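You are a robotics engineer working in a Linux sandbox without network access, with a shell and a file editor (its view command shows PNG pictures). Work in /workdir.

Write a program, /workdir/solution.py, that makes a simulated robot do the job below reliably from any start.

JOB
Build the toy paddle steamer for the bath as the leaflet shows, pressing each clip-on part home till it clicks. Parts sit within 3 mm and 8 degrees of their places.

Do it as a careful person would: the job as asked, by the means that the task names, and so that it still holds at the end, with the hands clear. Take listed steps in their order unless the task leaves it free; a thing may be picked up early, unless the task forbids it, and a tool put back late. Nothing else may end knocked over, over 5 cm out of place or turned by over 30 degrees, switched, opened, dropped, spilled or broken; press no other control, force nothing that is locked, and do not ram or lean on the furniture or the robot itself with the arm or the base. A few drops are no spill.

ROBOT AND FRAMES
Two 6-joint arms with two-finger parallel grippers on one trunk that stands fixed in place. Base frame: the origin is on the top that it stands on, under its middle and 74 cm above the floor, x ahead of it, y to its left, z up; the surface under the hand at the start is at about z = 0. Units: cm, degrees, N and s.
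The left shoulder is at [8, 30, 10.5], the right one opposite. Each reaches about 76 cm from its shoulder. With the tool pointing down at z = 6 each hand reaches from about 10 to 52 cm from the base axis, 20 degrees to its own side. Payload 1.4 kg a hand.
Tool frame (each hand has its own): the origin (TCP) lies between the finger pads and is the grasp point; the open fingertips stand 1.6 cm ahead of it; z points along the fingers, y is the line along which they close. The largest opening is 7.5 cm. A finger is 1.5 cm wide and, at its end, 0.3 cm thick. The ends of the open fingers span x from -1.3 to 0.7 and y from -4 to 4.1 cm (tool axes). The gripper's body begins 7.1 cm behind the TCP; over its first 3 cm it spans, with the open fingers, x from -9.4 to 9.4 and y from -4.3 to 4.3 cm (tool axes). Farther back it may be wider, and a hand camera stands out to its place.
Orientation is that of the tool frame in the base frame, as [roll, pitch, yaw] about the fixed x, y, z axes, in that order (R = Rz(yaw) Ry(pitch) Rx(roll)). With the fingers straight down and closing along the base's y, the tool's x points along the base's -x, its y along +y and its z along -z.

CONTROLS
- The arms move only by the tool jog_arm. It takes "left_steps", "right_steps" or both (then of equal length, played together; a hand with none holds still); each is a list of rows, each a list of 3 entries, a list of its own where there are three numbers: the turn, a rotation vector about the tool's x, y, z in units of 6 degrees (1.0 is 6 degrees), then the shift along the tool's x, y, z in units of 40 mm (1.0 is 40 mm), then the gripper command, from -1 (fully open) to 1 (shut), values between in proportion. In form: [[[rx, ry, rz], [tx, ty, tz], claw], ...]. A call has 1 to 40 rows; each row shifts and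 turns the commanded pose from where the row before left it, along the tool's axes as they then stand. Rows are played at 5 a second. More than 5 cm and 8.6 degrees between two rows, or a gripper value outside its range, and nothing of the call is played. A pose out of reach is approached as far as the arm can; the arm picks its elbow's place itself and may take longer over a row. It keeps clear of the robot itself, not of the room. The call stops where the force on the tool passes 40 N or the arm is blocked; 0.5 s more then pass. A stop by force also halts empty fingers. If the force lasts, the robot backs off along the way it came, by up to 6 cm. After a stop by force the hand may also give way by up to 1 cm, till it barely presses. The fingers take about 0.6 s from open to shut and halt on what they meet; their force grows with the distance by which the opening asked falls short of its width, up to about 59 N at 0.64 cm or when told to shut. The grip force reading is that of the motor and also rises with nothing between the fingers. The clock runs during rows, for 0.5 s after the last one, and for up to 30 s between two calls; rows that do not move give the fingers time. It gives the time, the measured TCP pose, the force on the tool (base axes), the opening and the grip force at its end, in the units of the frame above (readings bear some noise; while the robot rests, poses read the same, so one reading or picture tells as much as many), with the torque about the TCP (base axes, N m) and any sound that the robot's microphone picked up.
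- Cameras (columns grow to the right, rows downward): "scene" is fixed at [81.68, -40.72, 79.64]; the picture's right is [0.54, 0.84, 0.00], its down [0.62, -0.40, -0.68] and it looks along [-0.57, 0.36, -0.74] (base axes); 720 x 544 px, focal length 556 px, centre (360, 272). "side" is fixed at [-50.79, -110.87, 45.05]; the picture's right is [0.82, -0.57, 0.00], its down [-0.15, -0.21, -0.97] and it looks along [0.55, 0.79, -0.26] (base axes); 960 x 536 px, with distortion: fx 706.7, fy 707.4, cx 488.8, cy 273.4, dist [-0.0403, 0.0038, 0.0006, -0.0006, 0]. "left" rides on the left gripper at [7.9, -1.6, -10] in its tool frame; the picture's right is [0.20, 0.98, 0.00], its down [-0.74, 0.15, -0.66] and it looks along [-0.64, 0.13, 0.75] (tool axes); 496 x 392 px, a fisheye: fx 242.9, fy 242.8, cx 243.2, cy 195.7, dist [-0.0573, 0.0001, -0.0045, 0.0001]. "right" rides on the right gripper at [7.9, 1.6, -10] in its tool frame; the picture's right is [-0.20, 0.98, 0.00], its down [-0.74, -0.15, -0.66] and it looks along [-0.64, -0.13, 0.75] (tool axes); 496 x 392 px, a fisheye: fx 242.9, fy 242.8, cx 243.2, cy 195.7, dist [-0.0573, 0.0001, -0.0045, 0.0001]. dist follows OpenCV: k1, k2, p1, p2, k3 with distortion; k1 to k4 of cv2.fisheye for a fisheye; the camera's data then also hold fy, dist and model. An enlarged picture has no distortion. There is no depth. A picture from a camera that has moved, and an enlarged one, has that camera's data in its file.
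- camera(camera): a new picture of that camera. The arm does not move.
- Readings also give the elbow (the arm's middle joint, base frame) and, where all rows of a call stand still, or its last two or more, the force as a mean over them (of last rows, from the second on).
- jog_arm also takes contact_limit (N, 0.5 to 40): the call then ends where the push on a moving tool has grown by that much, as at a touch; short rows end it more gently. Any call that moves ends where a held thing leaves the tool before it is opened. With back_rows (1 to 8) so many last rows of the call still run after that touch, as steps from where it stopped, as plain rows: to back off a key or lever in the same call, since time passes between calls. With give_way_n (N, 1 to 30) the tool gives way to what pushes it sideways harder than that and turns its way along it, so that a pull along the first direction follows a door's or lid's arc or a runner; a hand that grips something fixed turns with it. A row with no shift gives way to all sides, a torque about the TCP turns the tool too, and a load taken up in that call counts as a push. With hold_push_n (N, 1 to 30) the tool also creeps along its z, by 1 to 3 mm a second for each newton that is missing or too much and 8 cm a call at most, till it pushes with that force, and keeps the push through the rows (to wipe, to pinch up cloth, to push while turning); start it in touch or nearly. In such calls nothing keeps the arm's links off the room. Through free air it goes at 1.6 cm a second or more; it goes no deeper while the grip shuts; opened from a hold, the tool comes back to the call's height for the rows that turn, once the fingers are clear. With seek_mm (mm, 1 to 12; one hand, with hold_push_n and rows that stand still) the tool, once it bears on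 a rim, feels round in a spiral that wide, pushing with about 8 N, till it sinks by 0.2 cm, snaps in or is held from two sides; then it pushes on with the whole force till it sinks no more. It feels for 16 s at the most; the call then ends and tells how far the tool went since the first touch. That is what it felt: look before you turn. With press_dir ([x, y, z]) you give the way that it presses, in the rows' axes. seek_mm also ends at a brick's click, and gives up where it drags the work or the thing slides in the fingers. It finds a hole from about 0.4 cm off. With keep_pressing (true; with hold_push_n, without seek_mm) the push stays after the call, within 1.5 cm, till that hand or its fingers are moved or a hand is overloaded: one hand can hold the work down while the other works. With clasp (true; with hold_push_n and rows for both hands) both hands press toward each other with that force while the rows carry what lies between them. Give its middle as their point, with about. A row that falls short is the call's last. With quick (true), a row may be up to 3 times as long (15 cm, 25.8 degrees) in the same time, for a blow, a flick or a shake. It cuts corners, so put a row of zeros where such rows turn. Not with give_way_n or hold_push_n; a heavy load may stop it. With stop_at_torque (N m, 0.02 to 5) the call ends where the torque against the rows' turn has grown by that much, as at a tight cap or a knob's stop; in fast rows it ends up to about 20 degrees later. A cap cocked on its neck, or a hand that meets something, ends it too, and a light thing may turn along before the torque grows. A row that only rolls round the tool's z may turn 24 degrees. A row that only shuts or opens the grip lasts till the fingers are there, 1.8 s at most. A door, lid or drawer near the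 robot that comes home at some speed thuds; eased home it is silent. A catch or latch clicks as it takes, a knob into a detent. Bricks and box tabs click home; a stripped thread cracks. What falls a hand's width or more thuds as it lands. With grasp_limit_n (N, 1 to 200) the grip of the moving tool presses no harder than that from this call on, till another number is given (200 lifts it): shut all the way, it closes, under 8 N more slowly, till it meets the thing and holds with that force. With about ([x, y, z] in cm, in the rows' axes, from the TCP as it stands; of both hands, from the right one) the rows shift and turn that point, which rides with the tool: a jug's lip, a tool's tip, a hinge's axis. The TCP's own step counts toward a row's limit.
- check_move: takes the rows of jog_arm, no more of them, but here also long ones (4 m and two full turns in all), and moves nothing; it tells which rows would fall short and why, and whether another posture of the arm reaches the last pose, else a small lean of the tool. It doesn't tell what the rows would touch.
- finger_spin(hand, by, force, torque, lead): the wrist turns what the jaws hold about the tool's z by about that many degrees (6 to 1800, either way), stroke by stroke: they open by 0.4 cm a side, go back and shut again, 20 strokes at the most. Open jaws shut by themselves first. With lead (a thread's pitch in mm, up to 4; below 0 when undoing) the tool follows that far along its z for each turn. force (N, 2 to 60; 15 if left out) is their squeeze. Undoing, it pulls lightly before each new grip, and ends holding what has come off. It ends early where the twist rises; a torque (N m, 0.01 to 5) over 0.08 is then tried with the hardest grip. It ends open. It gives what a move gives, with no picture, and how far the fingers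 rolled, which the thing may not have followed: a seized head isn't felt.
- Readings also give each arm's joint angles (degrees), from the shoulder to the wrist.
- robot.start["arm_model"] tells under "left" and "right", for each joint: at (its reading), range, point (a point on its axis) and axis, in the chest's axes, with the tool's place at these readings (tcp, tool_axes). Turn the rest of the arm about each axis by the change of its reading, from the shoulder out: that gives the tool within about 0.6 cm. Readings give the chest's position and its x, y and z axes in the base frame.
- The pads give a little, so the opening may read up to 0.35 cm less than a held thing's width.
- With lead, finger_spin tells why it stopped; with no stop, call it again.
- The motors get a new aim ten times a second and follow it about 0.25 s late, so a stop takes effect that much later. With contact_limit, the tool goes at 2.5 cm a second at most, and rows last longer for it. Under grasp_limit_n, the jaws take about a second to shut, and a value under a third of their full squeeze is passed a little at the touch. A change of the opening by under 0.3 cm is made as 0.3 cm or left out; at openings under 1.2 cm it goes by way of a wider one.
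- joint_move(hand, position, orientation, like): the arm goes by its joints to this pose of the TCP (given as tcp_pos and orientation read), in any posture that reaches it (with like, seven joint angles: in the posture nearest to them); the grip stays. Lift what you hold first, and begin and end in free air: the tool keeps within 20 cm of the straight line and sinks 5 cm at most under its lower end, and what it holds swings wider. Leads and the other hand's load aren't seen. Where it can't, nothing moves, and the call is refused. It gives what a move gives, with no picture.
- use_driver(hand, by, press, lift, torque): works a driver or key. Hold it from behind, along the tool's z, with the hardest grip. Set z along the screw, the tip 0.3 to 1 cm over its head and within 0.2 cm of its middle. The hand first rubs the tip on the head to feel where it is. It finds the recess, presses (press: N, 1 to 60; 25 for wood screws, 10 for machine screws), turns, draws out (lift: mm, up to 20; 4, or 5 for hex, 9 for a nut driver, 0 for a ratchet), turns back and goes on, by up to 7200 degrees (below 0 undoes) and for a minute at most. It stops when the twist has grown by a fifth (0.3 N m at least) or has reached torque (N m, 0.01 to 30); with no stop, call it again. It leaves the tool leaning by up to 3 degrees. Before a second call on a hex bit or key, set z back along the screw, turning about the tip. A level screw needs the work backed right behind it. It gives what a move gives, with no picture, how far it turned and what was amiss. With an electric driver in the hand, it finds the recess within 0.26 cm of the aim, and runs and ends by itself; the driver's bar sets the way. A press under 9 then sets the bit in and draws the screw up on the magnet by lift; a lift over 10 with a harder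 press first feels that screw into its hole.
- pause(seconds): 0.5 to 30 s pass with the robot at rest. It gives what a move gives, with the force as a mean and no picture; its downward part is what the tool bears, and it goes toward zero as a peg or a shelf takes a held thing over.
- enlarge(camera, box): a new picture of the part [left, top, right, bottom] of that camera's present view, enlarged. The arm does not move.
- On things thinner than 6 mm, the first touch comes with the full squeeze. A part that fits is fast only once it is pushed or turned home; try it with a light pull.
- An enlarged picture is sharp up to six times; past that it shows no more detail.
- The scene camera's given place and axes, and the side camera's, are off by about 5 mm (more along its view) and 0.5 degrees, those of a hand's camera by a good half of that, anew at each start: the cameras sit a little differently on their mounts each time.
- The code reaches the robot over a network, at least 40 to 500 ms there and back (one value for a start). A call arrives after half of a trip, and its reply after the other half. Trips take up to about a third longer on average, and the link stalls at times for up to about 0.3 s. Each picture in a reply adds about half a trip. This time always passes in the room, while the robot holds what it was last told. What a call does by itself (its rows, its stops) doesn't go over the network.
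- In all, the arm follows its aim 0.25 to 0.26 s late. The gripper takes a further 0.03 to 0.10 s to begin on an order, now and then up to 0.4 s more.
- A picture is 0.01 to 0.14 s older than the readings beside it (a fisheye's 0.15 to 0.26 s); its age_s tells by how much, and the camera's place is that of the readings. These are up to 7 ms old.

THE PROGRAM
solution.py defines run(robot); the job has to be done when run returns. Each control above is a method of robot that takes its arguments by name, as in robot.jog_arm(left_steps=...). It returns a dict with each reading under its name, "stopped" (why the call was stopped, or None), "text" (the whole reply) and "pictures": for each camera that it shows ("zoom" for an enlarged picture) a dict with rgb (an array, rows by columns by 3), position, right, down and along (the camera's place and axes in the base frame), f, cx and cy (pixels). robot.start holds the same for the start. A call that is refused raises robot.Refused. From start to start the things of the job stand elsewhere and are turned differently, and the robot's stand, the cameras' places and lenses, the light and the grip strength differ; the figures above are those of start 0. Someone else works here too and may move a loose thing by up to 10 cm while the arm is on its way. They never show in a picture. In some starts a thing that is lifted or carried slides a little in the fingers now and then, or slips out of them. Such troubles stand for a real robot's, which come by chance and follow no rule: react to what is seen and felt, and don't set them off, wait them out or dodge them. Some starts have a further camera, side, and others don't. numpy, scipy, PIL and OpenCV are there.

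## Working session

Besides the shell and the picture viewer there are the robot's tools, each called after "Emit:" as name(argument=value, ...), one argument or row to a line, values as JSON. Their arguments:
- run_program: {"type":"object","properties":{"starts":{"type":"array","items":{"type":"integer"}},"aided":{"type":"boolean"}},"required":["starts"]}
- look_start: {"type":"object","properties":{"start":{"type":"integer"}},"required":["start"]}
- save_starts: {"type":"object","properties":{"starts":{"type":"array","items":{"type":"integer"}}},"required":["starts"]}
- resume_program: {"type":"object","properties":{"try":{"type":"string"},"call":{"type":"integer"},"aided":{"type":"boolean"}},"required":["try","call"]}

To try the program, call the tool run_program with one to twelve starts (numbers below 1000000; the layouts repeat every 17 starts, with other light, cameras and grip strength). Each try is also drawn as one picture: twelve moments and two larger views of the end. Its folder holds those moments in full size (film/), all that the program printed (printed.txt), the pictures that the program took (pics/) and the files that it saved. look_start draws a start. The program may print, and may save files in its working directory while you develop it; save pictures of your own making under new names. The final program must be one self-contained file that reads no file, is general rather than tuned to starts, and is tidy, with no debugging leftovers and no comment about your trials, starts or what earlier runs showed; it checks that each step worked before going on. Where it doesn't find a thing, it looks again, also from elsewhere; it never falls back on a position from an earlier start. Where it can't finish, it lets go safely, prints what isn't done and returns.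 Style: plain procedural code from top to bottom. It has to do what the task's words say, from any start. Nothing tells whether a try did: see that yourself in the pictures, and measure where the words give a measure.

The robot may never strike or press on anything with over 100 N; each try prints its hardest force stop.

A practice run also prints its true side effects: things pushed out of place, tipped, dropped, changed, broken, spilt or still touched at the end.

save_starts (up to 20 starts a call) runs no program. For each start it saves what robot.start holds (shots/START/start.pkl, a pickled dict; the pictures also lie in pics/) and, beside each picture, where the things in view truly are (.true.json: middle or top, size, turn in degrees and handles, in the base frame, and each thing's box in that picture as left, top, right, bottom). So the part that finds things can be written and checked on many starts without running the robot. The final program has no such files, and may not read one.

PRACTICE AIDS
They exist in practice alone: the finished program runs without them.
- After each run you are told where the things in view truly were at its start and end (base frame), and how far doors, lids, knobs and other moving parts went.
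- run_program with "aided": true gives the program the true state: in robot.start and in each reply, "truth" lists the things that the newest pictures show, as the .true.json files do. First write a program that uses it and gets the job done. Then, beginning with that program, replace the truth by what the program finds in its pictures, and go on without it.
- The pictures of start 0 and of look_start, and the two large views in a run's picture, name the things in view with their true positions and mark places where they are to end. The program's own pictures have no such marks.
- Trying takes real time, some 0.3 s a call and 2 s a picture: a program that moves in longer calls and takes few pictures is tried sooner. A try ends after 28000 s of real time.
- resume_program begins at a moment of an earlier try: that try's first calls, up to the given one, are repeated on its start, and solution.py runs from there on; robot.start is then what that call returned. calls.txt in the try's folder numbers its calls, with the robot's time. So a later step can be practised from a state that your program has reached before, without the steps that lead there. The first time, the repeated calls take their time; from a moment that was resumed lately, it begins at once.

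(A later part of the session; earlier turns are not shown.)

```bash
cd /workdir && cat p/65_hold.py p/70_seat.py
```

```text
# ---------------------------------------------------------------- taking a part and setting it down

# The joints' stiffness in N cm for each radian, and turns that take up the play of those that a descent leaves alone.
STIFFNESS = np.array([28000, 28000, 25000, 930, 930, 930])
PLAY = np.array([0.7, 0, 0, 0, -1.3, 1.3])


def come_down(arm, goal, opening=None):
    """Brings the tool down onto a pose nearby with the play of each joint taken up the same way every time."""
    q = posture(arm, goal) + arm["lag"]
    high = raised(arm, q, RUN_UP)
    if jog(arm, [high + PLAY, high + PLAY, high, *np.linspace(high, q, 5)[1:]], opening, cm=1.5, degrees=4):
        arm["lag"] += np.clip(arm["aim"] - arm["q"] - arm["lag"], -3, 3) * (0.6 if arm["lag"].any() else 1)


def bear(arm, goal, point=None, push=None, cm=0.3):
    """Commands the tool to a pose, and beyond it so far that it pushes on a point with this force."""
    q = posture(arm, goal)
    give = 0 if push is None else np.degrees(jacobian(arm, point, q).T @ push / STIFFNESS)
    return jog(arm, [q + arm["lag"] + give], cm=cm, degrees=5 * cm, rest=0)


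def feel_down(arm, goal, lowest, step=0.3):
    """Lowers the tool toward a pose, to this height above it at most. Tells whether it came to bear on something."""
    free, height = [min(arm["force"][2], 3), 1], tool(arm)[2, 3] - goal[2, 3]
    while height > lowest + 0.02:
        height = max(height - step, lowest)
        arrived = bear(arm, shift(0, 0, height) @ goal)
        off = tool(arm)[:3, 3] - goal[:3, 3]
        note("      down %.2f" % height, off, arm["force"])  #DEV
        if not arrived or arm["force"][2] > np.mean(free) + 3 or off[2] > height + 0.45:
            return True
        free.append(arm["force"][2])
    return False


def rise_by(arm, height):
    """Lifts the tool straight up."""
    steps = int(np.ceil(height / 1.5))
    return jog(arm, [raised(arm, arm["aim"], height * (k + 1) / steps) for k in range(steps)], cm=1.5, rest=0)


def clear_height(kind, T, hand):
    """How far the hand has to rise from its pose till the fingertips are above the part."""
    return np.clip(apply(T, SHAPES[kind]["V"])[:, 2].max() - apply(hand, HAND[:8, :3])[:, 2].min(), 0.6, 5) + 0.4


def roomy(field, hand, width, least):
    """An opening that leaves room round a part of this width: generous, unless the fingers would then touch something."""
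    openings = np.minimum(width + np.linspace(2.2, least, 5), WIDEST)
    gaps = hand_clearance(field, np.array([hand] * 5), openings)
    return openings[np.argmax(np.minimum(gaps, 0.5) + 0.25 * (openings - width))]


def distrust(move):
    """Makes the grasps like this move's dearer."""
    part, G = move["part"], grasps(move["part"]["kind"])[0]
    like = np.exp(((G[:, :3, :3] * move["grasp"][:3, :3]).sum((1, 2)) - 3) / 0.1)
    part["failed"] = part["failed"] + np.outer([2 if arm is move["arm"] else 1 for arm in move["arms"]], like)


def reach_for(world, move):
    """Brings the open fingers round a part, guided by the camera. Gives the part's pose, or nothing if that fails."""
    part, arm, width = move["part"], move["arm"], move["width"]
    kind, planned, goal = part["kind"], part["T"], move["start"] @ move["grasp"]
    over = clear_height(kind, planned, goal)
    make_way(world, arm)
    if not allowed(arm, goal) or not travel(world, arm, raised(arm, posture(arm, goal), over + 2.0), width + 2.5):
        return distrust(move)
    arm["lag"] = np.zeros(6)
    look_round(world, arm, middle_of(kind, planned), part)
    field = room(world, part)
    for k in range(5):
        seen = look_at(world, arm, part, 0.3 if k else 0.8)
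        if part["T"] is None or not alike(kind, part["T"], planned, 1.0, 10):
            return None
        goal = nearest_twin(kind, part["T"], move["start"]) @ move["grasp"]
        opening = roomy(field, goal, width, ROOM_TO_TAKE)
        gap = hand_clearance(field, goal[None], np.array([opening]))[0]
        above = tool(arm, raised(arm, posture(arm, goal), over))
        off = norm(difference(tool(arm), above, np.zeros(3))[3:5])
        note("   off", difference(tool(arm), above, np.zeros(3))[3:], "gap %.2f" % gap, "spare %.1f" % (opening - width), seen)  #DEV
        if k and off < 0.1 + 0.08 * (opening - width) + 0.15 * max(k - 2, 0) and gap > -0.2:
            break
        if k == 4 or gap < -0.2 or leeway(posture(arm, goal)) < -0.5:
            return distrust(move)
        come_down(arm, above, opening)
    if over > 1.2:
        jog(arm, [raised(arm, posture(arm, goal), h) + arm["lag"] for h in np.linspace(over, 0.8, 4)[1:]], cm=0.6, rest=0)
    if feel_down(arm, goal, 0, 0.45) and tool(arm)[2, 3] > goal[2, 3] + 0.55:
        note("BLOCKED on the way down")  #DEV
        rise_by(arm, over + 1)
        look_at(world, arm, part, 0.8)
        return distrust(move)
    if tool(arm)[2, 3] > goal[2, 3] + 0.1 and arm["force"][2] < 4:
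        bear(arm, shift(0, 0, goal[2, 3] - tool(arm)[2, 3]) @ goal)
    note("at grasp", difference(tool(arm), goal, np.zeros(3))[3:], arm["force"])  #DEV
    return goal @ inv(move["grasp"])


def take(world, move):
    """Picks a part up as planned. Tells whether it is in the hand; if not, its pose is renewed or forgotten."""
    part, arm, width, bite = move["part"], move["arm"], move["width"], move["grasp"]
    T = reach_for(world, move)
    if T is None:
        return False
    grip = inv(tool(arm)) @ T
    jog(arm, [], width - 0.25, rest=2)
    jog(arm, [], 0, rest=2)
    note("closed", "gap %.2f width %.2f" % (arm["gap"], width), arm["reply"][arm["hand"] + "_gripper_force"], arm["force"])  #DEV
    point, line = apply(grip, bite[:3, 3]), grip[:3, :3] @ bite[:3, 1]
    grip = nudge(grip, np.r_[rotvec(turn_between(line, [0, np.sign(line[1]), 0])), 0, -point[1], 0], point)
    part.update(T=None, grip=grip, taken=middle_of(part["kind"], grip), width=width)
    part["bite"] = bite  #DEV
    arm["held"] = part
    if abs(arm["gap"] - width) < 0.5:
        rise_by(arm, 2.5)
        if still_held(world, arm):
            note("grip off plan", np.degrees(difference(part["grip"], inv(bite), SHAPES[part["kind"]]["middle"])[:3]), difference(part["grip"], inv(bite), SHAPES[part["kind"]]["middle"])[3:])  #DEV
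            return True
    else:
        let_go(world, arm)
        look_at(world, arm, part, 0.8)
    distrust(move)
    return False


def dropped(arm):
    """Tells whether the fingers have closed on nothing; the part that they held is then forgotten."""
    part = arm["held"]
    if part and arm["gap"] < 0.4 * part["width"] - 0.05:
        note("DROPPED", part["kind"])  #DEV
        arm["held"] = None
        lose(part, tool(arm) @ part.pop("grip"))
    return arm["held"] is None


def still_held(world, arm):
    """Tells whether the part is in the hand, and renews its pose there."""
    if arm["held"] and look_in_hand(world, arm):
        arm["held"]["width"] = min(arm["held"]["width"], arm["gap"] + 0.35)
    return not dropped(arm)


def let_go(world, arm):
    """Opens the fingers and lifts them off the part."""
    part, field = arm["held"], room(world)
    part["T"], arm["held"] = tool(arm) @ part.pop("grip"), None
    jog(arm, [], roomy(field, tool(arm), max(part["width"], arm["gap"]), ROOM_TO_LEAVE), rest=3)
    rise_by(arm, clear_height(part["kind"], part["T"], tool(arm)) + 0.8)


def holding(arm, end, height=0):
    """The tool's pose at which the held part is this high above the pose end."""
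    return shift(0, 0, height) @ end @ inv(arm["held"]["grip"])


def held_off(arm, end):
    """The turn and the shift by which the held part lies off the pose end."""
    return difference(tool(arm) @ arm["held"]["grip"], end, np.zeros(3))


def suited(world, move, end):
    """The twin of the pose end that suits the grip as it really is, and whether the hand has room there."""
    arm, step, kind = move["arm"], move["step"], move["part"]["kind"]
    ends = end @ twins(kind)
    if kind in ROUND or kind == "shaft":
        spins = [pose(rot(np.radians(a) * np.eye(3)[1 if kind == "shaft" else 2])) for a in range(-14, 15, 2)]
        ends = (ends[:, None] @ np.array(spins)).reshape(-1, 4, 4)
    tools, field = ends @ inv(arm["held"]["grip"]), room(world)
    turn = np.sqrt(np.maximum(3 - (tools[:, :3, :3] * (end @ move["grasp"])[:3, :3]).sum((1, 2)), 0))
    gap = np.minimum(hand_clearance(field, tools, np.full(len(ends), move["width"] + ROOM_TO_LEAVE)), 0.3)
    above = shift(0, 0, step["entry"] + HOVER if step else 1) @ tools
    free = np.minimum(leeway(posture(arm, tools)), leeway(posture(arm, above)))
    k = np.argmin(turn - 3 * gap - 0.15 * np.minimum(free, 3) + 9 * ((gap < -0.15) | (free < -0.5)))
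    note("   suited turn %.2f gap %.2f free %.1f" % (turn[k], gap[k], free[k]))  #DEV
    return ends[k], gap[k] > -0.15 and free[k] > -0.5


def set_down(world, move, end, anyhow=False):
    """Sets the held part down on the table or board, at the pose end. Tells whether the hand is empty."""
    arm, part = move["arm"], move["part"]
    if not travel(world, arm, raised(arm, posture(arm, holding(arm, end)), 2.8)):
        return dropped(arm)
    look_round(world, arm, end[:3, 3], part)
    if not still_held(world, arm):
        return True
    end, fits = suited(world, dict(move, step=None), end)
    if anyhow and not fits:
        end = move["start"] @ move["grasp"] @ part["grip"]
    elif not fits:
        return False
    arm["lag"] = np.zeros(6)
    come_down(arm, holding(arm, end, 1.0))
    if feel_down(arm, holding(arm, end), -1.2, 0.25):
        bear(arm, shift(0, 0, -0.1) @ tool(arm))
    if not dropped(arm):
        let_go(world, arm)
        look_at(world, arm, part, 0.5)
    return True


def put_back(world, move):
    """Sets the held part down on a free spot in a pose that the hand can give it, or else where it was taken."""
    arm, part, field = move["arm"], move["part"], room(world)
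    kind = part["kind"]
    distrust(move)
    if dropped(arm):
        return
    ends = np.array([move["start"]] + [pose(rz(a), spot) @ rest @ twin for spot in free_spots(world, field, kind, None)
                                       for rest in rests(kind) for a in range(0, 360, 30) for twin in twins(kind)])
    prices = hand_prices(arm, field, ends @ inv(part["grip"]), np.full(len(ends), move["width"] + ROOM_TO_LEAVE), 2)
    note("PUT BACK", kind, prices.min())  #DEV
    prices[0] += 9
    for k in np.argsort(prices)[:3]:
        if prices[k] < np.inf and set_down(world, dict(move, grasp=inv(part["grip"])), ends[k]):
            return
    if not set_down(world, move, move["start"] @ move["grasp"] @ part["grip"], True):
        let_go(world, arm)


# ---------------------------------------------------------------- putting a part on the boat

# The parts that clip on: the height of their tops, and the opening of the fingertips that press on them.
CLIPS = dict(mast=(9.19, 0), lantern=(3.9, 0), knob=(2.8, 0), cabin=(2.98, 0), guard=(2.98, 0), wheelhouse=(2.99, 0),
             funnel=(4.6, 1.45), roof=(1.5, 0), flag=(2.0, 0))
TIP = np.array([-0.05, 0, FINGER[0, 0]])

# The most that the wrist is asked to bear, in N cm, and how far the arm bends unread, in cm for each N.
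WRIST_TORQUE, FLEX = 300, 0.021


def base_of(world, step):
    """The seated part that takes the step's part."""
    seat = seat_of(world, step)[:3, 3]
    return min((part for part in world["parts"] if part["seated"] and part["kind"] == step["onto"]),
               key=lambda part: norm(part["T"][:3, 3] - seat))


def seek(arm):
    """Lets the tool feel round for the hole on whose rim it bears."""
    down = (inv(chain(arm["q"])[6]) @ chain(posture(arm, shift(0, 0, -0.3) @ tool(arm)))[6])[:3, 3]
    before = tool(arm)  #DEV
    jog(arm, [], rest=3, hold_push_n=9, seek_mm=4, press_dir=unit(down).tolist())
    note("   SEEK", (tool(arm) - before)[:3, 3], arm["force"], "tool z", tool(arm)[:3, 2])  #DEV
    arm.update(aim=arm["q"] + arm["lag"], adrift=True)


def next_aim(misses):
    """The offset from a seat that is likeliest to go in, after these offsets didn't."""
    grid = np.stack(np.meshgrid(*[np.linspace(-0.5, 0.5, 41)] * 2), -1).reshape(-1, 2)
    odds = np.exp(-0.5 * (norm(grid) / 0.17) ** 2)
    for miss in misses:
        odds *= 1 - 0.6 * np.exp(-0.5 * (norm(grid - miss) / 0.1) ** 2)
    return grid[odds.argmax()]


def line_up(world, arm, step, end, aim):
    """Hovers the held part over the pose end, offset by aim. Gives the pose under it, or nothing if it can't get there."""
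    kind, entry, seen = step["kind"], step["entry"], shift(*aim) @ end
    point, reach = end[:3, 3] + entry * UP, 0 if kind in ROUND else 0.5 * SHAPES[kind]["radius"]
    for k in range(7):
        come_down(arm, holding(arm, seen, entry + HOVER + 0.4 * (not arm["lag"].any())))
        if dropped(arm):
            return None
        seen = shift(*aim) @ look_at_boat(world, arm, base_of(world, step), point, max(8, SHAPES[kind]["radius"] + 4)) @ end
        off = held_off(arm, seen)
        note("   align", np.degrees(off[:3]), off[3:] - (entry + HOVER) * UP, arm["force"], arm["lag"])  #DEV
        if norm(off[3:5]) + reach * abs(off[2]) < 0.07 + 0.015 * k and off[5] > entry - 0.1:
            break
    return seen if norm(off[3:5]) < 0.5 else None


def press(world, arm, goal, point, forces, snaps):
    """Pushes on a point of the boat ever harder and then to and fro, till there is a snap. Tells whether there was one.

    The push aims inside the edge of the hull's bottom, so that it doesn't heel the boat over.
    """
    def height():
        return tool(arm)[2, 3] + FLEX * max(arm["force"][2], 0) - goal[2, 3]

    x, y, _ = apply(inv(world["boat"]), point)
    way, first = unit(apply(world["boat"], [x, np.clip(y, -3.8, 3.8), 0]) - point), height()
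    pushes, low = [force * way for force in forces], first
    pushes += [pushes[-1] + 2 * rz(a)[0] for a in (0, 180, 90, 270) if forces[-1] > 12]
    for push in pushes:
        if world["snap"] > snaps or low < first - 0.8 or not bear(arm, shift(0, 0, low) @ goal, point, push):
            break
        low = min(low, height() + 0.1)
        note("      press", norm(push), (tool(arm) - goal)[:3, 3], arm["force"], "low %.2f" % (low - first))  #DEV
    bear(arm, shift(0, 0, min(low, height()) - 0.05) @ goal, cm=0.5)
    return world["snap"] > snaps


def press_held(world, arm, end, snaps):
    """Presses the held part down on its seat, as hard as it needs and the wrist allows. Tells whether it snapped."""
    kind, point = arm["held"]["kind"], end[:3, 3]
    most = min(22 if kind in CLIPS else 10, WRIST_TORQUE / norm(jacobian(arm, point)[2, 3:]))
    return press(world, arm, holding(arm, end), point, np.linspace(most, 8, int(most / 4))[::-1], snaps)


def fit_on(world, move, end):
    """Feeds the held part onto its pin or into its socket, presses it down and lets go. Tells whether it went on.

    A part that is to be taken again is let go just above its seat, lest it clip on.
    """
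    arm, part, step = move["arm"], move["part"], move["step"]
    entry, base, radius = step["entry"], base_of(world, step), max(8, SHAPES[part["kind"]]["radius"] + 4)
    lowest, within = -0.8 if move["last"] else 0.4, max(0.55 * entry, entry - 0.35)

    def off_seat():
        look_in_hand(world, arm)
        return held_off(arm, look_at_boat(world, arm, base, end[:3, 3], radius, True) @ end)

    if not travel(world, arm, raised(arm, posture(arm, holding(arm, end)), entry + HOVER + RUN_UP + 0.5)):
        return False
    look_at_boat(world, arm, base, end[:3, 3], 20)
    arm["lag"], bias, misses, snaps = np.zeros(6), np.zeros(3), [], world["snap"]
    while len(misses) < 5 and still_held(world, arm):
        end, fits = suited(world, move, end)
        aim = bias + np.r_[next_aim([miss - bias[:2] for miss in misses]), 0]
        seen = line_up(world, arm, step, end, aim) if fits else None
        if seen is None:
            return False
        if entry < 1.5 or not feel_down(arm, holding(arm, seen), entry - 0.9):
            feel_down(arm, holding(arm, seen), lowest, 0.3 + 0.1 * (entry > 1.5))
        if dropped(arm):
            return False
        off = off_seat()
        note("   touch", np.degrees(off[:3]), off[3:], "entry", entry, "aim", aim, arm["force"])  #DEV
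        if misses and move["last"] and world["snap"] == snaps and off[5] - bias[2] > within:
            seek(arm)
            off = off_seat()
            note("   sought", np.degrees(off[:3]), off[3:], arm["force"])  #DEV
            seen[:2, 3] += held_off(arm, seen)[3:5]
        entered = off[5] - bias[2] < within and (part["kind"] in ROUND or abs(off[2]) < np.radians(4.5))
        if move["last"] and (entered or world["snap"] > snaps):
            part["fast"] = press_held(world, arm, seen, snaps)
            if dropped(arm):
                return False
            entered = part["fast"] or off_seat()[5] - bias[2] < 0.4
            note("   pressed", part["fast"], entered)  #DEV
        if entered:
            let_go(world, arm)
            part["T"] = end
            return True
        if abs(off[5] - entry) < 0.4:
            sight = end[:3, 3] + entry * UP - camera(arm)[:3, 3]
            bias += 0.6 * ((off[5] - entry) * sight / min(sight[2], -0.6 * norm(sight)) - bias)
        misses.append(off[3:5])
        note("MISS", part["kind"], len(misses), "bias", bias)  #DEV
        bear(arm, holding(arm, seen, entry + HOVER + 0.5), cm=0.6)
    return False


def seen_on(world, arm, part, seat):
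    """Tells whether the hand's camera shows the part on its seat, and gives the pose that fits best, if one does."""
    kind, shape, others = part["kind"], SHAPES[part["kind"]], jaws(arm) + bodies(world, part)
    point, axis = middle_of(kind, seat), seat[:3, 1 if kind == "shaft" else 2]
    sure = locate(world, arm, hand_view(arm, point, max(9, shape["radius"] + 4)), boat_marks(world, part), point)
    view = hand_view(arm, point, shape["radius"] + 1.5)
    keep("on_" + kind, view, others, kind=kind, expected=seat, tool=tool(arm))  #DEV
    free = refit(view, kind, seat, spread(4, 0.3), 0.4, others)
    prior = spread(1 + 14 * np.abs(axis), (0.02, 0.02, 0.1))
    near = max((fit([view], [(shape, HERE)], T, prior, 0.2, others, np.zeros(3), seat, 500)
                for T in [seat] + ([free["T"]] if free else [])), key=lambda r: r["support"])
    off = difference(nearest_twin(kind, near["T"], seat), seat, np.zeros(3))
    turn = np.degrees(norm(np.cross(off[:3], axis) if kind == "shaft" else off[:3]))
    colour = colour_match(view, shape, near["T"], others)[0]
    note("IS ON?", kind, "%.2f free %.2f colour %.2f" % (near["support"], free["support"] if free else 0, colour), np.degrees(off[:3]), off[3:], sure, part["fast"])  #DEV
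    plain = near["support"] > free["support"] - 0.12 if free else near["support"] + colour > 0.8
    return plain and norm(off[3:] / (0.3, 0.3, 0.4)) < (1 if sure else 1.5) and turn < 7, free and free["T"]


def is_on(world, arm, part, seat):
    """Tells whether the part is on its seat, by a second look if need be; if not, its pose is renewed or forgotten."""
    on, first = seen_on(world, arm, part, seat)
    if on or part["fast"]:
        return True
    arm = view_from_above(world, middle_of(part["kind"], seat), SHAPES[part["kind"]]["radius"])
    on, second = seen_on(world, arm, part, seat)
    if not on and (first is not None or second is not None):
        part.update(T=first if second is None else second, seated=False)
    elif not on:
        lose(part, seat)
    return on


def carry(world, move):
    """Makes one planned move of a part, which is marked as seated if that brought it home."""
    part, arm = move["part"], move["arm"]
    part["moves"] += 1
    if not take(world, move):
        return
    end, fits = suited(world, move, move["end"])
    if fits and not move["step"]:
        set_down(world, move, end)
    elif fits and fit_on(world, move, end):
        part["seated"] = is_on(world, arm, part, part["T"]) and move["last"]
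    if arm["held"]:
        put_back(world, move)
    if part["T"] is not None and not alike(part["kind"], part["T"], move["start"], 2, 20):
        part["failed"] = 0


def pointing(arm, point):
    """The turns of the tool in which an arm may point down at a place."""
    outward = np.degrees(np.arctan2(*(point - arm["shoulder"][:3, 3])[1::-1]))
    return [rz(outward) @ ry(90 - lean) @ rz(sway) @ rx(roll) @ TOOL[:3, :3]
            for lean in range(-24, 57, 4) for sway in (-10, 0, 10) for roll in range(-105, 106, 15)]


def pressing_poses(world, part, point, opening):
    """A few good poses of either hand for pressing on a point of a part with the fingertips, the best first."""
    field, options = room(world, part), []
    for arm in world["arms"].values():
        tools = np.array([pose(R, point - R @ TIP) for R in pointing(arm, point)])
        prices = (hand_prices(arm, field, tools, np.full(len(tools), opening), 2) + 2 * seating_prices(arm, tools, point)
                  + (3 + 20 * opening) * tools[:, 2, 1] ** 2)
        options += [(prices[k] + 0.1 * n, arm, tools[k]) for n, k in enumerate(np.argsort(prices)[:12:6])]
    return [option[1:] for option in sorted(options, key=lambda option: option[0]) if option[0] < np.inf]


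def press_home(world, part):
    """Presses on a seated part with the fingertips, in one way and then in another, till it snaps or is off its seat."""
    top, opening = CLIPS[part["kind"]]
    point = apply(part["T"], [1.2 * (part["kind"] == "cabin"), 0, top])
    for arm, goal in pressing_poses(world, part, point, opening)[:2]:
        note("press plan", part["kind"], arm["hand"], "tool z", goal[:3, 2], posture(arm, goal))  #DEV
        make_way(world, arm)
        if not travel(world, arm, raised(arm, posture(arm, goal), 2.5), opening):
            continue
        arm["lag"], snaps = np.zeros(6), world["snap"]
        seen = look_at_boat(world, arm, part, point, 20)
        for k in range(5):
            come_down(arm, shift(0, 0, 0.7) @ seen @ goal)
            seen = look_at_boat(world, arm, part, point, 8)
            off = norm((tool(arm) - seen @ goal)[:2, 3])
            note("   align", (tool(arm) - seen @ goal)[:3, 3])  #DEV
            if off < 0.1 + 0.02 * k:
                break
        if off < 0.3:
            goal = shift(*apply(seen, point) - point) @ goal
            feel_down(arm, goal, -0.7)
            part["fast"] = press(world, arm, goal, apply(goal, TIP), (12, 16, 20, 24, 28, 31), snaps)
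        rise_by(arm, 2.5)
        if not is_on(world, arm, part, part["T"]) or part["fast"]:
            return
```

```bash
cd /workdir && cat p/75_drag.py p/80_job.py p/85_dev.py p/90_run.py x/dev_main.py
```

```text
# ---------------------------------------------------------------- sliding a part out of a corner

def plan_drag(world, part):
    """A way to slide a part by its top to where it can be taken: arm, tool's pose, point of contact and shift."""
    kind, field = part["kind"], room(world, part)
    points, middle = apply(part["T"], skin(kind)[:400]), middle_of(kind, part["T"])
    apart = norm((points - middle)[:, :2])
    point = np.r_[middle[:2], points[apart < apart.min() + 0.4, 2].max()]
    ground, ways, plans = cv2.erode(field["layers"][..., 0], np.ones((3, 3), np.uint8)), [], []
    for heading in range(0, 360, 30):
        for length in (2.5, 5, 8, 12):
            way = length * world["boat"][:3, :3] @ rz(heading)[:, 0]
            moved = points + np.linspace(0, 1, 25)[:, None, None] * way
            rub = (ground[cells(CORNER, CELLS, moved)] > moved[..., 2] + 0.15).mean(1)
            if rub.max() > rub[0] + 0.02:
                break
            ways.append((take_price(world, dict(part, T=shift(*way) @ part["T"]), field) + 0.1 * length, way))
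    for arm in world["arms"].values():
        tools = np.array([pose(R, point - R @ (TIP - np.clip(2.4 * R[2], -0.6, 0.6) * (1, 0, 0)))
                          for R in pointing(arm, point)])
        for price, way in sorted(ways, key=lambda pair: pair[0])[:12]:
            prices = np.max([hand_prices(arm, field, shift(*share * way) @ tools, np.zeros(len(tools)), 2.5)
                             for share in (0, 0.33, 0.67, 1)], 0)
            plans.append((price + prices.min(), arm, tools[prices.argmin()], point, way))
    return [plan[1:] for plan in sorted(plans, key=lambda plan: plan[0])[:6] if plan[0] < np.inf]


def drag(world, part):
    """Slides a part that can't be taken to a better place, with a fingertip on its top. Tells whether it tried."""
    kind, planned = part["kind"], part["T"]
    for arm, goal, point, way in plan_drag(world, part):
        note("PUSH", kind, arm["hand"], way, "tool z", goal[:3, 2], posture(arm, goal))  #DEV
        make_way(world, arm)
        if not allowed(arm, goal) or not travel(world, arm, raised(arm, posture(arm, goal), 4), 2):
            continue
        arm["lag"], off = np.zeros(6), np.zeros(3)
        look_round(world, arm, point, part)
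        for reach in (0.8, 0.3, 0.3):
            look_at(world, arm, part, reach)
            if part["T"] is None or not alike(kind, part["T"], planned, 1.5, 20):
                return True
            off = middle_of(kind, part["T"]) - middle_of(kind, planned)
            come_down(arm, shift(*off + UP) @ goal)
        jog(arm, [], 0, rest=3)
        if feel_down(arm, shift(*off) @ goal, -1.0, 0.25):
            start, push = tool(arm), 1.5 * unit(way) - 3 * UP
            for done in np.linspace(0, 1, int(norm(way)) + 2)[:, None] * way:
                if not bear(arm, shift(*done) @ start, point + done, push, 0.4) or norm(arm["force"][:2]) > 20:
                    break
                note("      drag", (tool(arm) - start)[:3, 3] - done, arm["force"])  #DEV
            part.update(T=shift(*(tool(arm) - start)[:2, 3], 0) @ part["T"], failed=0)
        rise_by(arm, 4)
        jog(arm, [], 2, rest=2)
        look_at(world, arm, part, 1.5)
        return True
    return False
# ---------------------------------------------------------------- the job

def last_step(part):
    return [step for step in LEAFLET if step["kind"] == part["kind"]][-1]


def put_aside(world, part):
    """Moves a loose part to a free spot. Tells whether there was a way to try."""
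    move = plan_move(world, part, last_step(part), True)
    if move:
        carry(world, move)
    return bool(move)


def save_from_the_boat(world, step):
    """Moves the later parts aside that the growing boat would make hard to take."""
    for part in loose_parts(world):
        if part["T"] is not None and part["kind"] != step["kind"] and part["moves"] < 3:
            x, y, _ = apply(inv(world["boat"]), middle_of(part["kind"], part["T"]))
            later = take_price(world, part, room(world, part, last_step(part))) if abs(x) < 18 and y > -12 else 0
            if later > 3 and later > take_price(world, part, room(world, part)) + 1.2:
                put_aside(world, part)


def clear_the_way(world, part, step, price):
    """Moves a loose part aside that keeps this one from being put on for less than the price. Tells if there was one."""
    ends = middle_of(part["kind"], part["T"]), seat_of(world, step)[:3, 3]
    near = [(norm(ends - middle_of(p["kind"], p["T"])).min() - SHAPES[p["kind"]]["radius"], p)
            for p in loose_parts(world) if p is not part and p["moves"] < 3]
    near = [p for distance, p in sorted(near, key=lambda pair: pair[0])[:5] if distance < 13]
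    for gone in [[p] for p in near] + [near]:
        rest = dict(world, parts=[p for p in world["parts"] if not any(p is other for other in gone)])
        freed = plan_move(rest, part, step)
        if freed and freed["price"] < price and any(put_aside(world, other) for other in gone):
            return True
    return False


def on_the_seat(world, step):
    """The loose parts that lie where the step's part has to go."""
    points = apply(seat_of(world, step), skin(step["kind"])[:600])
    return [part for part in loose_parts(world)
            if norm(apply(part["T"], skin(part["kind"])[:300])[:, None] - points).min() < 0.3]


def find_again(world, part):
    """Looks for a part whose place isn't known: round its last place first, then everywhere."""
    kind, last = part["kind"], part["last"]
    note("FIND", kind, last)  #DEV
    part["last"] = None
    for choice in range(3 if last is not None else 0):
        if part["T"] is None:
            point = np.r_[last[:2], min(last[2], room(world)["layers"][cells(CORNER, CELLS, last)][0] + 1)]
            arm = view_from_above(world, point, 6, choice)
            for place in [point] + sightings(world, arm, kind, point):
                score, _, T = identify(world, arm, [kind], place, 1.5, True)
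                if score > SURE:
                    part["T"] = T
                    return
                if score > FAINT:
                    world["leads"].append((score, kind, middle_of(kind, T)))
            follow_leads(world)
    for lookouts in (LOOKOUTS, MORE_LOOKOUTS):
        for arm in world["arms"].values():
            if part["T"] is None:
                survey(world, arm, lookouts, True)
                follow_leads(world)


def inspect(world, part, choice):
    """Finds the poses of a part and its neighbours anew, from a clear view."""
    kind, before = part["kind"], part["T"]
    point = middle_of(kind, before)
    arm = view_from_above(world, point, SHAPES[kind]["radius"], choice)
    look_round(world, arm, point, part)
    part["T"] = None
    score, _, T = identify(world, arm, [kind], point, 1.2, True)
    part["T"] = T if score > GOOD else before
    look_at(world, arm, part, 0.5)


def candidates(world, step):
    """The loose parts that may serve for a step. Lost parts are looked for first."""
    for part in missing(world):
        if part["T"] is None and (part["last"] is not None or part["kind"] == step["kind"] and part["searches"] < 2):
            part["searches"] += part["last"] is None
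            find_again(world, part)
    for part in loose_parts(world):
        if part["kind"] == step["kind"] == "ballast":
            right_side_up(world, part)
    blocking = on_the_seat(world, step)
    for part in blocking:
        if part["kind"] != step["kind"] and part["T"] is not None:
            put_aside(world, part)
    return ([part for part in blocking if part["kind"] == step["kind"] and part["T"] is not None]
            or [part for part in loose_parts(world) if part["kind"] == step["kind"]])


def do_step(world, step):
    """Gets a part of the step's kind onto its seat, and home if it clips on. Gives that part, or nothing."""
    looks, seatings = 0, 0
    for _ in range(16):
        parts = candidates(world, step)
        move = min(filter(None, (plan_move(world, part, step) for part in parts)), key=lambda m: m["price"], default=None)
        price = move["price"] if move else np.inf
        if price > 11 and any(clear_the_way(world, part, step, min(price - 3, 30)) for part in parts):
            continue
        if move:
            part = move["part"]
            carry(world, move)
            if part["seated"] and step["kind"] in CLIPS and not part["fast"]:
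                press_home(world, part)
                seatings += 1
                part["seated"] &= part["fast"] or seatings > 1
            if part["seated"]:
                return part
        elif looks == 6:
            return None
        else:
            note("NO PLAN", step["kind"])  #DEV
            if parts and not (looks % 2 and drag(world, parts[looks // 2 % len(parts)])):
                inspect(world, parts[looks // 2 % len(parts)], looks // 2)
            looks += 1
    return None


def due(world):
    """The leaflet's steps whose seats are still empty."""
    return [step for step in LEAFLET if not any(
        part["seated"] and part["kind"] == step["kind"] and norm((part["T"] - seat_of(world, step))[:3, 3]) < 1
        for part in world["parts"])]


def build(world):
    """Does the steps that are due in the leaflet's order, and stops at one that fails."""
    for step in due(world):
        k = LEAFLET.index(step)  #DEV
        if RESUME and not RESUME[1] <= k < RESUME[2]: continue  #DEV
        save(world, "w%02d%s.pkl" % (k, "b" * os.path.exists("w%02d.pkl" % k)))  #DEV
        note("STEP", k, step["kind"], "rss", rss())  #DEV
        if step["kind"] in ("motor", "cabin", "guard"):
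            save_from_the_boat(world, step)
        DEV["limit"] = DEV["call"] + 450 if "call" in DEV else 1e9  #DEV
        done = do_step(world, step)
        DEV["limit"] = 1e9  #DEV
        note("RESULT", step["kind"], bool(done), "fast", done and done["fast"], world["snap"], world["pop"])  #DEV
        if not done and step["kind"] not in ("deck", "mast", "cabin", "guard", "wheelhouse", "motor"): continue  #DEV
        if not done:
            return


def look_over(world):
    """Makes sure that the parts which only stand loose on the boat are still in their places."""
    note("STEP", 19, "look_over")  #DEV
    for part in world["parts"]:
        if part["seated"] and part["kind"] in ("barrel", "ring"):
            arm = view_from_above(world, middle_of(part["kind"], part["T"]), SHAPES[part["kind"]]["radius"])
            part["seated"] = is_on(world, arm, part, part["T"])
import pickle
np.set_printoptions(precision=2, suppress=True, linewidth=200)
DEV = dict(n=0, world=None, t0=time.time(), show=True)


def note(*a):
    w = DEV["world"]
    t = max(arm["reply"]["time_s"] for arm in w["arms"].values()) if w else 0
    with open("log.txt", "a") as f:
        print("%6.1f #%d c%.0f" % (t, DEV.get("call", 0), time.process_time()), *["%.2f" % x if isinstance(x, float) else x for x in a], file=f)


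def rss():


def show(tag, view, bodies, others=()):
    if not DEV["show"]:
        return
    im = np.clip(view["image"] @ np.linalg.inv(OPPONENT).T, 0, 255).astype(np.uint8)
    if len(bodies):
        p = edge_points(view, bodies, others, 400)
        if len(p["uv"]):
            w, s = edge_peaks(view, p, 3)
            for uv, ok in zip(p["uv"] + .5, (s * np.exp(-.5 * (w / .8) ** 2)).sum(1) > .1):
                cv2.rectangle(im, (int(uv[0]), int(uv[1])), (int(uv[0]) + 1, int(uv[1]) + 1), (0, 255, 0) if ok else (255, 0, 255), -1)
    DEV["n"] += 1
    os.makedirs("d", exist_ok=True)
    cv2.imwrite("d/%03d_%s.jpg" % (DEV["n"], tag), im[:, :, ::-1], [cv2.IMWRITE_JPEG_QUALITY, 85])
    note("   pic", DEV["n"], tag)


def keep(tag, view, others=(), **data):
    names = {id(s): k for k, s in SHAPES.items()}; names.update({id(FINGERS[1]): 1, id(FINGERS[-1]): -1, id(PALM): "palm"})
    os.makedirs("k", exist_ok=True); DEV["k"] = DEV.get("k", 0) + 1
    pickle.dump(dict(data, png=cv2.imencode(".png", DEV["rgb"])[1], view={k: v for k, v in view.items() if k != "image"}, call=DEV.get("call"),
                     others=[(names[id(s)], T) for s, T in others]), open("k/%03d_%s.pkl" % (DEV["k"], tag), "wb"))


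def save(world, name="world.pkl"):
    robot = world["robot"]; world["call"] = DEV.get("call", 0); note("saved", name, "call", world["call"])
    for a in list(world["arms"].values()) + [world]: a["robot"] = None
    pickle.dump(world, open(name, "wb"))
    for a in list(world["arms"].values()) + [world]: a["robot"] = robot


def restore(robot, path):
    world = DEV["world"] = pickle.load(open(path, "rb"))
    world["robot"] = robot; robot.n = world.get("call", 0); world.setdefault("snap", 0); world.setdefault("pop", 0); world["ground"] = fixed_heights(world)
    for a in world["arms"].values(): a["robot"] = robot; a["world"] = world; a.setdefault("adrift", False)
    for p in world["parts"]: p.setdefault("moves", 0); p.setdefault("last", None); p.setdefault("searches", 0); p.setdefault("fast", p["seated"] and p["kind"] in CLIPS); p["failed"] = 0
    return world


class Spy:
    """Logs what is unusual in the replies and keeps the truth."""
    KNOWN = ("tcp_pos", "orientation", "wrist_", "finger_gap", "gripper_force", "joint", "elbow", "chest", "time_s", "of its own", "mean force", "stops so far")

    def __init__(self, robot):
        self.robot, self.start, self.Refused, self.n = robot, robot.start, robot.Refused, 0

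    def __getattr__(self, name):
        def call(**k):
            r = getattr(self.robot, name)(**k)
            self.n += 1; DEV["call"] = self.n
            if self.n > DEV.get("limit", 1e9) or os.path.exists("/workdir/STOP") or os.path.exists("STOP"): raise RuntimeError("dev limit")
            if "truth" in r: DEV["truth"] = r["truth"]
            odd = [l[:230] for l in r["text"].splitlines() if l.strip() and not l.startswith(("truth", "picture", "left_", "right_", "chest", "time_s", "stops so far")) and not any(x in l for x in ("cy of its own", "mean force", "joints allow")) and name != "check_move"]
            if odd: note("ODD", name, self.n, odd)
            return r
        return call


def portrait(world):
    point = apply(world["boat"], [0, 0, 8])
    for arm in world["arms"].values():
        q = gaze(arm, point, 32, 48, 0, 0, 15)
        if leeway(q) > 0:
            make_way(world, arm); travel(world, arm, q, 0)
            view = hand_view(arm, point, 16)
            cv2.imwrite("end_%s.jpg" % arm["hand"], DEV["rgb"][:, :, ::-1])
def run(robot):
    world = {}
    if not set_up(robot, world):
        print("Not done: the boat was not found, so nothing is built.")
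        return
    build(world)
    look_over(world)
    build(world)
    for arm in world["arms"].values():
        travel(world, arm, own_side(arm, PARK))
    for step in due(world):
        print(f"Not done: the {step['kind']} is not on the {step['onto']}.")
    for part in world["parts"]:
        if part["seated"] and part["kind"] in CLIPS and not part["fast"]:
            print(f"Not sure: the {part['kind']} is in its place, but did not click.")
def run(robot):
    world = {}
    DEV["world"] = world; world["arms"] = {"left": dict(reply=robot.start)}
    if RESUME: world = restore(robot, RESUME[0])
    if not RESUME:
      world["ok"] = set_up(robot, world)
    if not world.get("ok", True):
        print("Not done: the boat was not found, so nothing is built.")
        return
    build(world)
    if not RESUME or RESUME[2] > 18:
      look_over(world)
    if len(due(world)) < 3:
      build(world)
    save(world, "w19.pkl")
    portrait(world)
    for arm in world["arms"].values():
        travel(world, arm, own_side(arm, PARK))
    for step in due(world):
        print(f"Not done: the {step['kind']} is not on the {step['onto']}.")
    for part in world["parts"]:
        if part["seated"] and part["kind"] in CLIPS and not part["fast"]:
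            print(f"Not sure: the {part['kind']} is in its place, but did not click.")
```

```bash
cd /workdir && cat p/10_mesh.py | sed -n 1,108p && grep -n "def flag_shape" -A12 p/20_shapes.py && cat p/30_fit.py
```

```text
# ---------------------------------------------------------------- meshes

COLOURS = ("none", "blue", "green", "steel", "white", "red", "tan", "black", "cream", "brown", "yellow", "teal",
           "orange", "purple", "glass", "wood", "mat", "hand")


def lathe(profile, colours, n=28):
    """A solid of revolution; the profile (radius, height) runs up its outside."""
    a = np.arange(n) * 2 * np.pi / n
    colours = [colours] * len(profile) if isinstance(colours, str) else colours
    V, rings, F, C = [], [], [], []
    for k, (r, z) in enumerate(profile):
        if k and profile[k] == profile[0]:
            rings.append(rings[0])
        elif r == 0:
            rings.append([len(V)] * n)
            V.append((0, 0, z))
        else:
            rings.append(list(range(len(V), len(V) + n)))
            V.extend(zip(1.004 * r * np.cos(a), 1.004 * r * np.sin(a), [z] * n))
    for low, high, colour in zip(rings, rings[1:], colours):
        for i in range(n):
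            for f in ((low[i - 1], low[i], high[i]), (low[i - 1], high[i], high[i - 1])):
                if len(set(f)) == 3:
                    F.append(f)
                    C.append(COLOURS.index(colour))
    return np.array(V, float), np.array(F), np.array(C)


def convex(points, colour):
    V = np.array(points, float)
    hull = ConvexHull(V)
    F = hull.simplices.copy()
    flipped = (np.cross(V[F[:, 1]] - V[F[:, 0]], V[F[:, 2]] - V[F[:, 0]]) * hull.equations[:, :3]).sum(1) < 0
    F[flipped] = F[flipped, ::-1]
    return V, F, np.full(len(F), COLOURS.index(colour))


def prism(outline, z0, z1, colour):
    return convex([(x, y, z) for z in (z0, z1) for x, y in outline], colour)


def slab(outline, y0, y1, colour):
    return convex([(x, y, z) for y in (y0, y1) for x, z in outline], colour)


def box(x0, x1, y0, y1, z0, z1, colour, bevel=0):
    arcs = unit([(u, v, 5 - u - v) for u in range(6) for v in range(6 - u)]) if bevel else np.ones((1, 3))
    corners = [(x + i * bevel * u, y + j * bevel * v, z + k * bevel * w)
               for x, i in ((x0, 1), (x1, -1)) for y, j in ((y0, 1), (y1, -1)) for z, k in ((z0, 1), (z1, -1))
               for u, v, w in 1 - arcs]
    return convex(corners, colour)


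def pin(x, y, r, z0, z1, colour, chamfer=0.08):
    return put(lathe([(0, z0), (r, z0), (r, z1 - chamfer), (r - chamfer, z1), (0, z1)], colour, 20), shift(x, y, 0))


def patch(outline, colour):
    """A flat mark that faces up; its outline runs counter-clockwise."""
    n = len(outline)
    return (np.array([(x, y, 0.003) for x, y in outline]), np.array([(0, i, i + 1) for i in range(1, n - 1)]),
            np.full(n - 2, COLOURS.index(colour)))


def spot(r, colour):
    return patch([(r * np.cos(a), r * np.sin(a)) for a in np.arange(20) * np.pi / 10], colour)


def oblong(w, h, colour):
    return patch([(-w / 2, -h / 2), (w / 2, -h / 2), (w / 2, h / 2), (-w / 2, h / 2)], colour)


def put(solid, T):
    return apply(T, solid[0]), solid[1], solid[2]


def twice(*solids):
    """The solids and their copies turned half round z."""
    return [put(s, pose(rz(a))) for s in solids for a in (0, 180)]


def mirrored(*solids):
    """The solids and their mirror images across y = 0."""
    return list(solids) + [(V * [1, -1, 1], F[:, ::-1], C) for V, F, C in solids]


def mesh(solids):
    """Joins solids and lists their edges, each with the faces on its two sides."""
    starts = np.cumsum([0] + [len(s[0]) for s in solids])
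    V = np.vstack([s[0] for s in solids])
    F = np.vstack([s[1] + k for s, k in zip(solids, starts)])
    C = np.concatenate([s[2] for s in solids])
    cross = np.cross(V[F[:, 1]] - V[F[:, 0]], V[F[:, 2]] - V[F[:, 0]])
    N = unit(cross)
    sides = {}
    for k, (a, b, c) in enumerate(F.tolist()):
        for edge in ((a, b), (b, c), (c, a)):
            sides.setdefault((min(edge), max(edge)), []).append(k)
    E, EF = np.array(list(sides)), np.array([(f[0], f[-1]) for f in sides.values()])
    bend = (N[EF[:, 0]] * N[EF[:, 1]]).sum(1)
    sharp = (bend < 0.94) | (C[EF[:, 0]] != C[EF[:, 1]]) | (EF[:, 0] == EF[:, 1])
    keep = sharp | (bend < 0.9999)
    middle = (V.min(0) + V.max(0)) / 2
    return dict(V=V, F=F, C=C, N=N, area=norm(cross) / 2, E=E[keep], EF=EF[keep], sharp=sharp[keep],
                middle=middle, radius=norm(V - middle).max())


128:def flag_shape():
129-    r = 0.695
130-    return [lathe([(0, 1.2), (0.4, 1.2), (0.4, 0.08), (0.46, 0), (r, 0), (r, 1.12), (r, 1.18), (r, 1.9), (0.565, 2.0),
131-                   (0, 2.0)], ["purple"] * 5 + ["none"] + ["purple"] * 3),
132-            slab([(-0.6, 0.5), (-0.6, 1.9), (-2.99, 1.18)], -0.04, 0.04, "purple")]
133-
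134-
135-MAST_PEG = (33, -10, 0)
136-
137-
138-def board_shape():
139-    """The board with its cradle, rails and pegs, in the boat's frame."""
140-    solids = [box(-39.44, 38.45, -20.97, 8.93, -0.9, 0, "wood"), put(oblong(76.42, 28.43, "mat"), shift(-0.5, -6.02, 0))]
# ---------------------------------------------------------------- fitting shapes to pictures

OPPONENT = np.array([[0.577, 0.577, 0.577], [1.06, -1.06, 0], [0.61, 0.61, -1.22]], np.float32)


def make_view(picture, camera=None):
    """A pinhole picture, ready for fitting, with its camera's pose."""
    if camera is None:
        camera = given_camera(picture)
    rgb = cv2.GaussianBlur(picture["rgb"].astype(np.float32), (0, 0), 0.7)
    return dict(T=camera, f=picture["f"], c=np.array([picture["cx"], picture["cy"]]) - 0.5, image=rgb @ OPPONENT.T,
                size=np.array(rgb.shape[1::-1]))


def given_camera(picture):
    u, _, vt = np.linalg.svd(np.array([picture["right"], picture["down"], picture["along"]]).T)
    return pose(u @ vt, picture["position"])


def pixels(view, X):
    """Where points in the camera's frame fall in the picture."""
    return view["f"] * X[..., :2] / np.maximum(X[..., 2:], 0.3) + view["c"]


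def project(view, points):
    return pixels(view, apply(inv(view["T"]), points))


def rays(view, uv):
    uv = np.asarray(uv, float)
    return np.concatenate([(uv - view["c"]) / view["f"], np.ones(uv.shape[:-1] + (1,))], -1)


def in_picture(view, uv, margin=2):
    return ((uv > margin) & (uv < view["size"] - 1 - margin)).all(-1)


def cast(view, bodies, uv):
    """The depth, colour and normal of what the bodies (mesh, pose) show at the pixels uv."""
    n = len(uv)
    depth, colour, normal = np.full(n, 1e3), np.full(n, -1), np.zeros((n, 3))
    to_camera, ray = inv(view["T"]), rays(view, uv)
    for shape, T in bodies if n else ():
        M = to_camera @ T
        centre = apply(M, shape["middle"])
        near = np.flatnonzero(norm(np.cross(unit(ray), centre)) < shape["radius"])
        if not len(near) or centre[2] < -shape["radius"]:
            continue
        X, N = apply(M, shape["V"]), shape["N"] @ M[:3, :3].T
        offset = (N * X[shape["F"][:, 0]]).sum(1)
        faces = np.flatnonzero((offset < 0) & (X[shape["F"], 2].max(1) > 0.3))
        corners = X[shape["F"][faces]]
        flat = pixels(view, corners)
        cut = corners[:, :, 2].min(1, keepdims=True) < 0.3
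        low = np.where(cut, -1e6, flat.min(1)).astype(np.float32)
        high = np.where(cut, 1e6, flat.max(1)).astype(np.float32)
        u, v = uv[near].astype(np.float32).T[:, :, None]
        i, j = np.nonzero((u >= low[:, 0]) & (u <= high[:, 0]) & (v >= low[:, 1]) & (v <= high[:, 1]))
        i = near[i]
        hit = (np.einsum("nkc,nc->nk", np.cross(corners, corners[:, [1, 2, 0]])[j], ray[i]) <= 0).all(1)
        i, j = i[hit], faces[j[hit]]
        z = offset[j] / np.minimum((N[j] * ray[i]).sum(1), -1e-12)
        np.minimum.at(depth, i, z)
        first = z <= depth[i]
        colour[i[first]], normal[i[first]] = shape["C"][j[first]], N[j[first]]
    return depth, colour, normal


def edge_points(view, bodies, others, count):
    """About count points on the visible edges of the bodies, which the others may hide."""
    to_camera, ends, names = inv(view["T"]), [], []
    for k, (shape, T) in enumerate(bodies):
        M = to_camera @ T
        facing = (shape["N"] * (shape["V"][shape["F"][:, 0]] - inv(M)[:3, 3])).sum(1) < 0
        a, b = facing[shape["EF"]].T
        chosen = np.flatnonzero((a != b) | (a & shape["sharp"]))
        ends.append(apply(M, shape["V"][shape["E"][chosen]]))
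        names.append(np.c_[np.full(len(chosen), k), chosen])
    ends, names = np.vstack(ends), np.vstack(names)
    length = norm(ends[:, 1] - ends[:, 0])
    step = view["f"] * length / np.maximum(ends[:, :, 2].mean(1), 5.0)
    total = np.r_[0, np.cumsum(step)]
    at = np.arange(1.0, total[-1], 2.0)
    e = np.searchsorted(total, at) - 1
    t = (at - total[e]) / step[e]
    X = ends[e, 0] + t[:, None] * (ends[e, 1] - ends[e, 0])
    seen = np.flatnonzero(in_picture(view, pixels(view, X)) & (X[:, 2] > 2))
    seen = seen[np.unique(np.linspace(0, len(seen) - 1, min(len(seen), int(1.5 * count))).astype(int))]
    e, t, X = e[seen], t[seen], X[seen]
    uv = pixels(view, X)
    along = pixels(view, X + 0.01 * unit(ends[e, 1] - ends[e, 0])) - uv
    across = unit(along)[:, ::-1] * [1, -1]
    sides = cast(view, list(bodies) + list(others), np.vstack([uv - 0.04 * across, uv + 0.04 * across]))
    depth, colour, normal = (s.reshape((2, len(uv)) + s.shape[1:]) for s in sides)
    outline = (np.abs(depth[0] - depth[1]) > 0.1) | (colour[0] != colour[1])
    keep = ((np.abs(depth.min(0) - X[:, 2]) < 0.04) & (outline | ((normal[0] * normal[1]).sum(1) < 0.94))
            & (norm(along) * X[:, 2] > 0.002 * view["f"]))
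    return dict(X=apply(view["T"], X[keep]), uv=uv[keep], across=across[keep], colour=colour.T[keep],
                behind=(depth > X[:, 2] + 0.1).T[keep], border=(colour[0] != colour[1])[keep], name=names[e[keep]],
                t=t[keep])


def sample(image, uv):
    uv = uv.astype(np.float32)
    return cv2.remap(image, uv[..., 0], uv[..., 1], cv2.INTER_LINEAR, borderMode=cv2.BORDER_REPLICATE)


def edge_peaks(view, points, reach):
    """The steps in colour on a line across each edge point: their offsets in pixels and their strengths, 0 to 1."""
    offsets = np.arange(-reach - 2, reach + 3)
    line = points["uv"][:, None] + offsets[:, None] * points["across"][:, None]
    along = 1.5 * points["across"][:, None, ::-1] * [1, -1]
    profile = sum(sample(view["image"], line + k * along) for k in (-1, 0, 1)) / 3
    slope = norm(profile[:, 2:] - profile[:, :-2]) / 2
    a, b, c = slope[:, :-2], slope[:, 1:-1], slope[:, 2:]
    contrast = b / (0.012 * profile[:, 2:-2, 0] + 1.5)
    strength = np.where((b > a) & (b >= c) & in_picture(view, line[:, 2:-2]), contrast ** 2 / (contrast ** 2 + 4), 0)
    strength *= 0.25 + 0.75 * b / (b.max(1, keepdims=True) + 1e-6)
    where = offsets[2:-2] + 0.5 * (a - c) / np.minimum(a - 2 * b + c, -1e-6)
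    best = np.argsort(-strength, 1)[:, :4]
    return np.take_along_axis(where, best, 1), np.take_along_axis(strength, best, 1)


def sensitivity(view, points, pivot):
    """How far each edge point moves across its edge, in pixels, for a turn about the pivot and a shift."""
    X, n = apply(inv(view["T"]), points["X"]), points["across"]
    g = (view["f"] / X[:, 2:] * np.c_[n, -(n * X[:, :2]).sum(1) / X[:, 2]]) @ view["T"][:3, :3].T
    return np.c_[np.cross(points["X"] - pivot, g), g]


def spread(turn, move):
    """The information matrix of a pose known to within these degrees and cm."""
    return np.diag(np.r_[np.radians(np.broadcast_to(turn, 3)), np.broadcast_to(move, 3)] ** -2.0)


def match(J, where, strength, d, sigma):
    """Soft pairing of model edges with steps in the picture: the weight and the aim of each edge point."""
    w = strength * np.exp(-0.5 * ((where - (J @ d)[:, None]) / sigma[:, None]) ** 2)
    total = w.sum(1)
    return total / (total + 0.12), (w * where).sum(1) / (total + 1e-12)


def fit(views, pieces, T, prior, reach, others=(), pivot=None, mean=None, count=300, rounds=3):
    """Fits a body of pieces (mesh, pose in the body) to the views, from T on, searching reach cm round its edges.

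    The prior is the information matrix of the pose mean (else T), taken about the body's point pivot.
    """
    pivot = apply(pieces[0][1], pieces[0][0]["middle"]) if pivot is None else pivot
    mean = T if mean is None else mean
    result = dict(T=T, support=0.0, points=0, data=0 * prior, each=[0.0] * len(views))
    for k in range(rounds):
        centre, rows = apply(T, pivot), []
        for i, view in enumerate(views):
            points = edge_points(view, [(shape, T @ M) for shape, M in pieces], others, count)
            if len(points["uv"]) >= 8:
                scale = view["f"] / np.median(apply(inv(view["T"]), points["X"])[:, 2])
                px = int(np.clip(reach * scale / 2.5 ** k, 3, 40))
                rows.append((sensitivity(view, points, centre), *edge_peaks(view, points, px),
                             np.full(len(points["uv"]), px), np.full(len(points["uv"]), i), points["border"]))
        if not rows:
            break
        J, where, strength, px, index, border = (np.concatenate(column) for column in zip(*rows))
        off, d = difference(T, mean, pivot), np.zeros(6)
        for share in (0.6, 0.45, 0.33, 0.25, 0.18, 0.13, 0.1):
            sigma = np.maximum(share * px, 0.8)
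            w, aim = match(J, where, strength, d, sigma)
            JW = J.T * (w / sigma ** 2)
            information = JW @ J + prior
            d = np.linalg.solve(information, JW @ aim - prior @ off)
        T = nudge(T, d, centre)
        w = match(J, where, strength, d, np.full(len(J), 0.8))[0]
        worth = np.where(border, 1.0, 0.4)
        result = dict(T=T, support=w @ worth / worth.sum(), points=len(w), data=JW @ J,
                      each=[(w * worth)[index == i].sum() / (worth[index == i].sum() + 1e-9)
                            for i in range(len(views))])
    return result


def slide(view, bodies, others, reach, count=150):
    """The shift across the line of sight, of reach cm at most, that lays the bodies' edges best on the picture's."""
    points = edge_points(view, bodies, others, count)
    if len(points["uv"]) < 8:
        return np.zeros(3)
    scale = view["f"] / np.median(apply(inv(view["T"]), points["X"])[:, 2])
    k = min(1.0, 12 / (reach * scale))
    gx, gy = edge_field(cv2.resize(view["image"], None, fx=k, fy=k, interpolation=cv2.INTER_AREA))
    grid = np.stack(np.meshgrid(*[np.arange(-12, 13) * reach * scale * k / 12] * 2), -1).reshape(-1, 2)
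    uv = ((points["uv"] + 0.5) * k - 0.5)[:, None] + grid
    double = (points["across"] @ [1, 1j]) ** 2
    score = np.maximum(sample(gx, uv) * double.real[:, None] + sample(gy, uv) * double.imag[:, None], 0).mean(0)
    best = np.argmax(score * (1 - 0.15 * (norm(grid) / (reach * scale * k)) ** 2))
    return view["T"][:3, :2] @ grid[best] / (k * scale)


def edge_field(image):
    """The picture's edges as vectors at twice their normals' angle, up to 1 long."""
    dx, dy = cv2.Sobel(image, -1, 1, 0, scale=0.125), cv2.Sobel(image, -1, 0, 1, scale=0.125)
    xx, yy, xy = (dx * dx).sum(2), (dy * dy).sum(2), (dx * dy).sum(2)
    scale = xx + yy + (0.025 * image[:, :, 0] + 2.5) ** 2
    return (xx - yy) / scale, 2 * xy / scale
```

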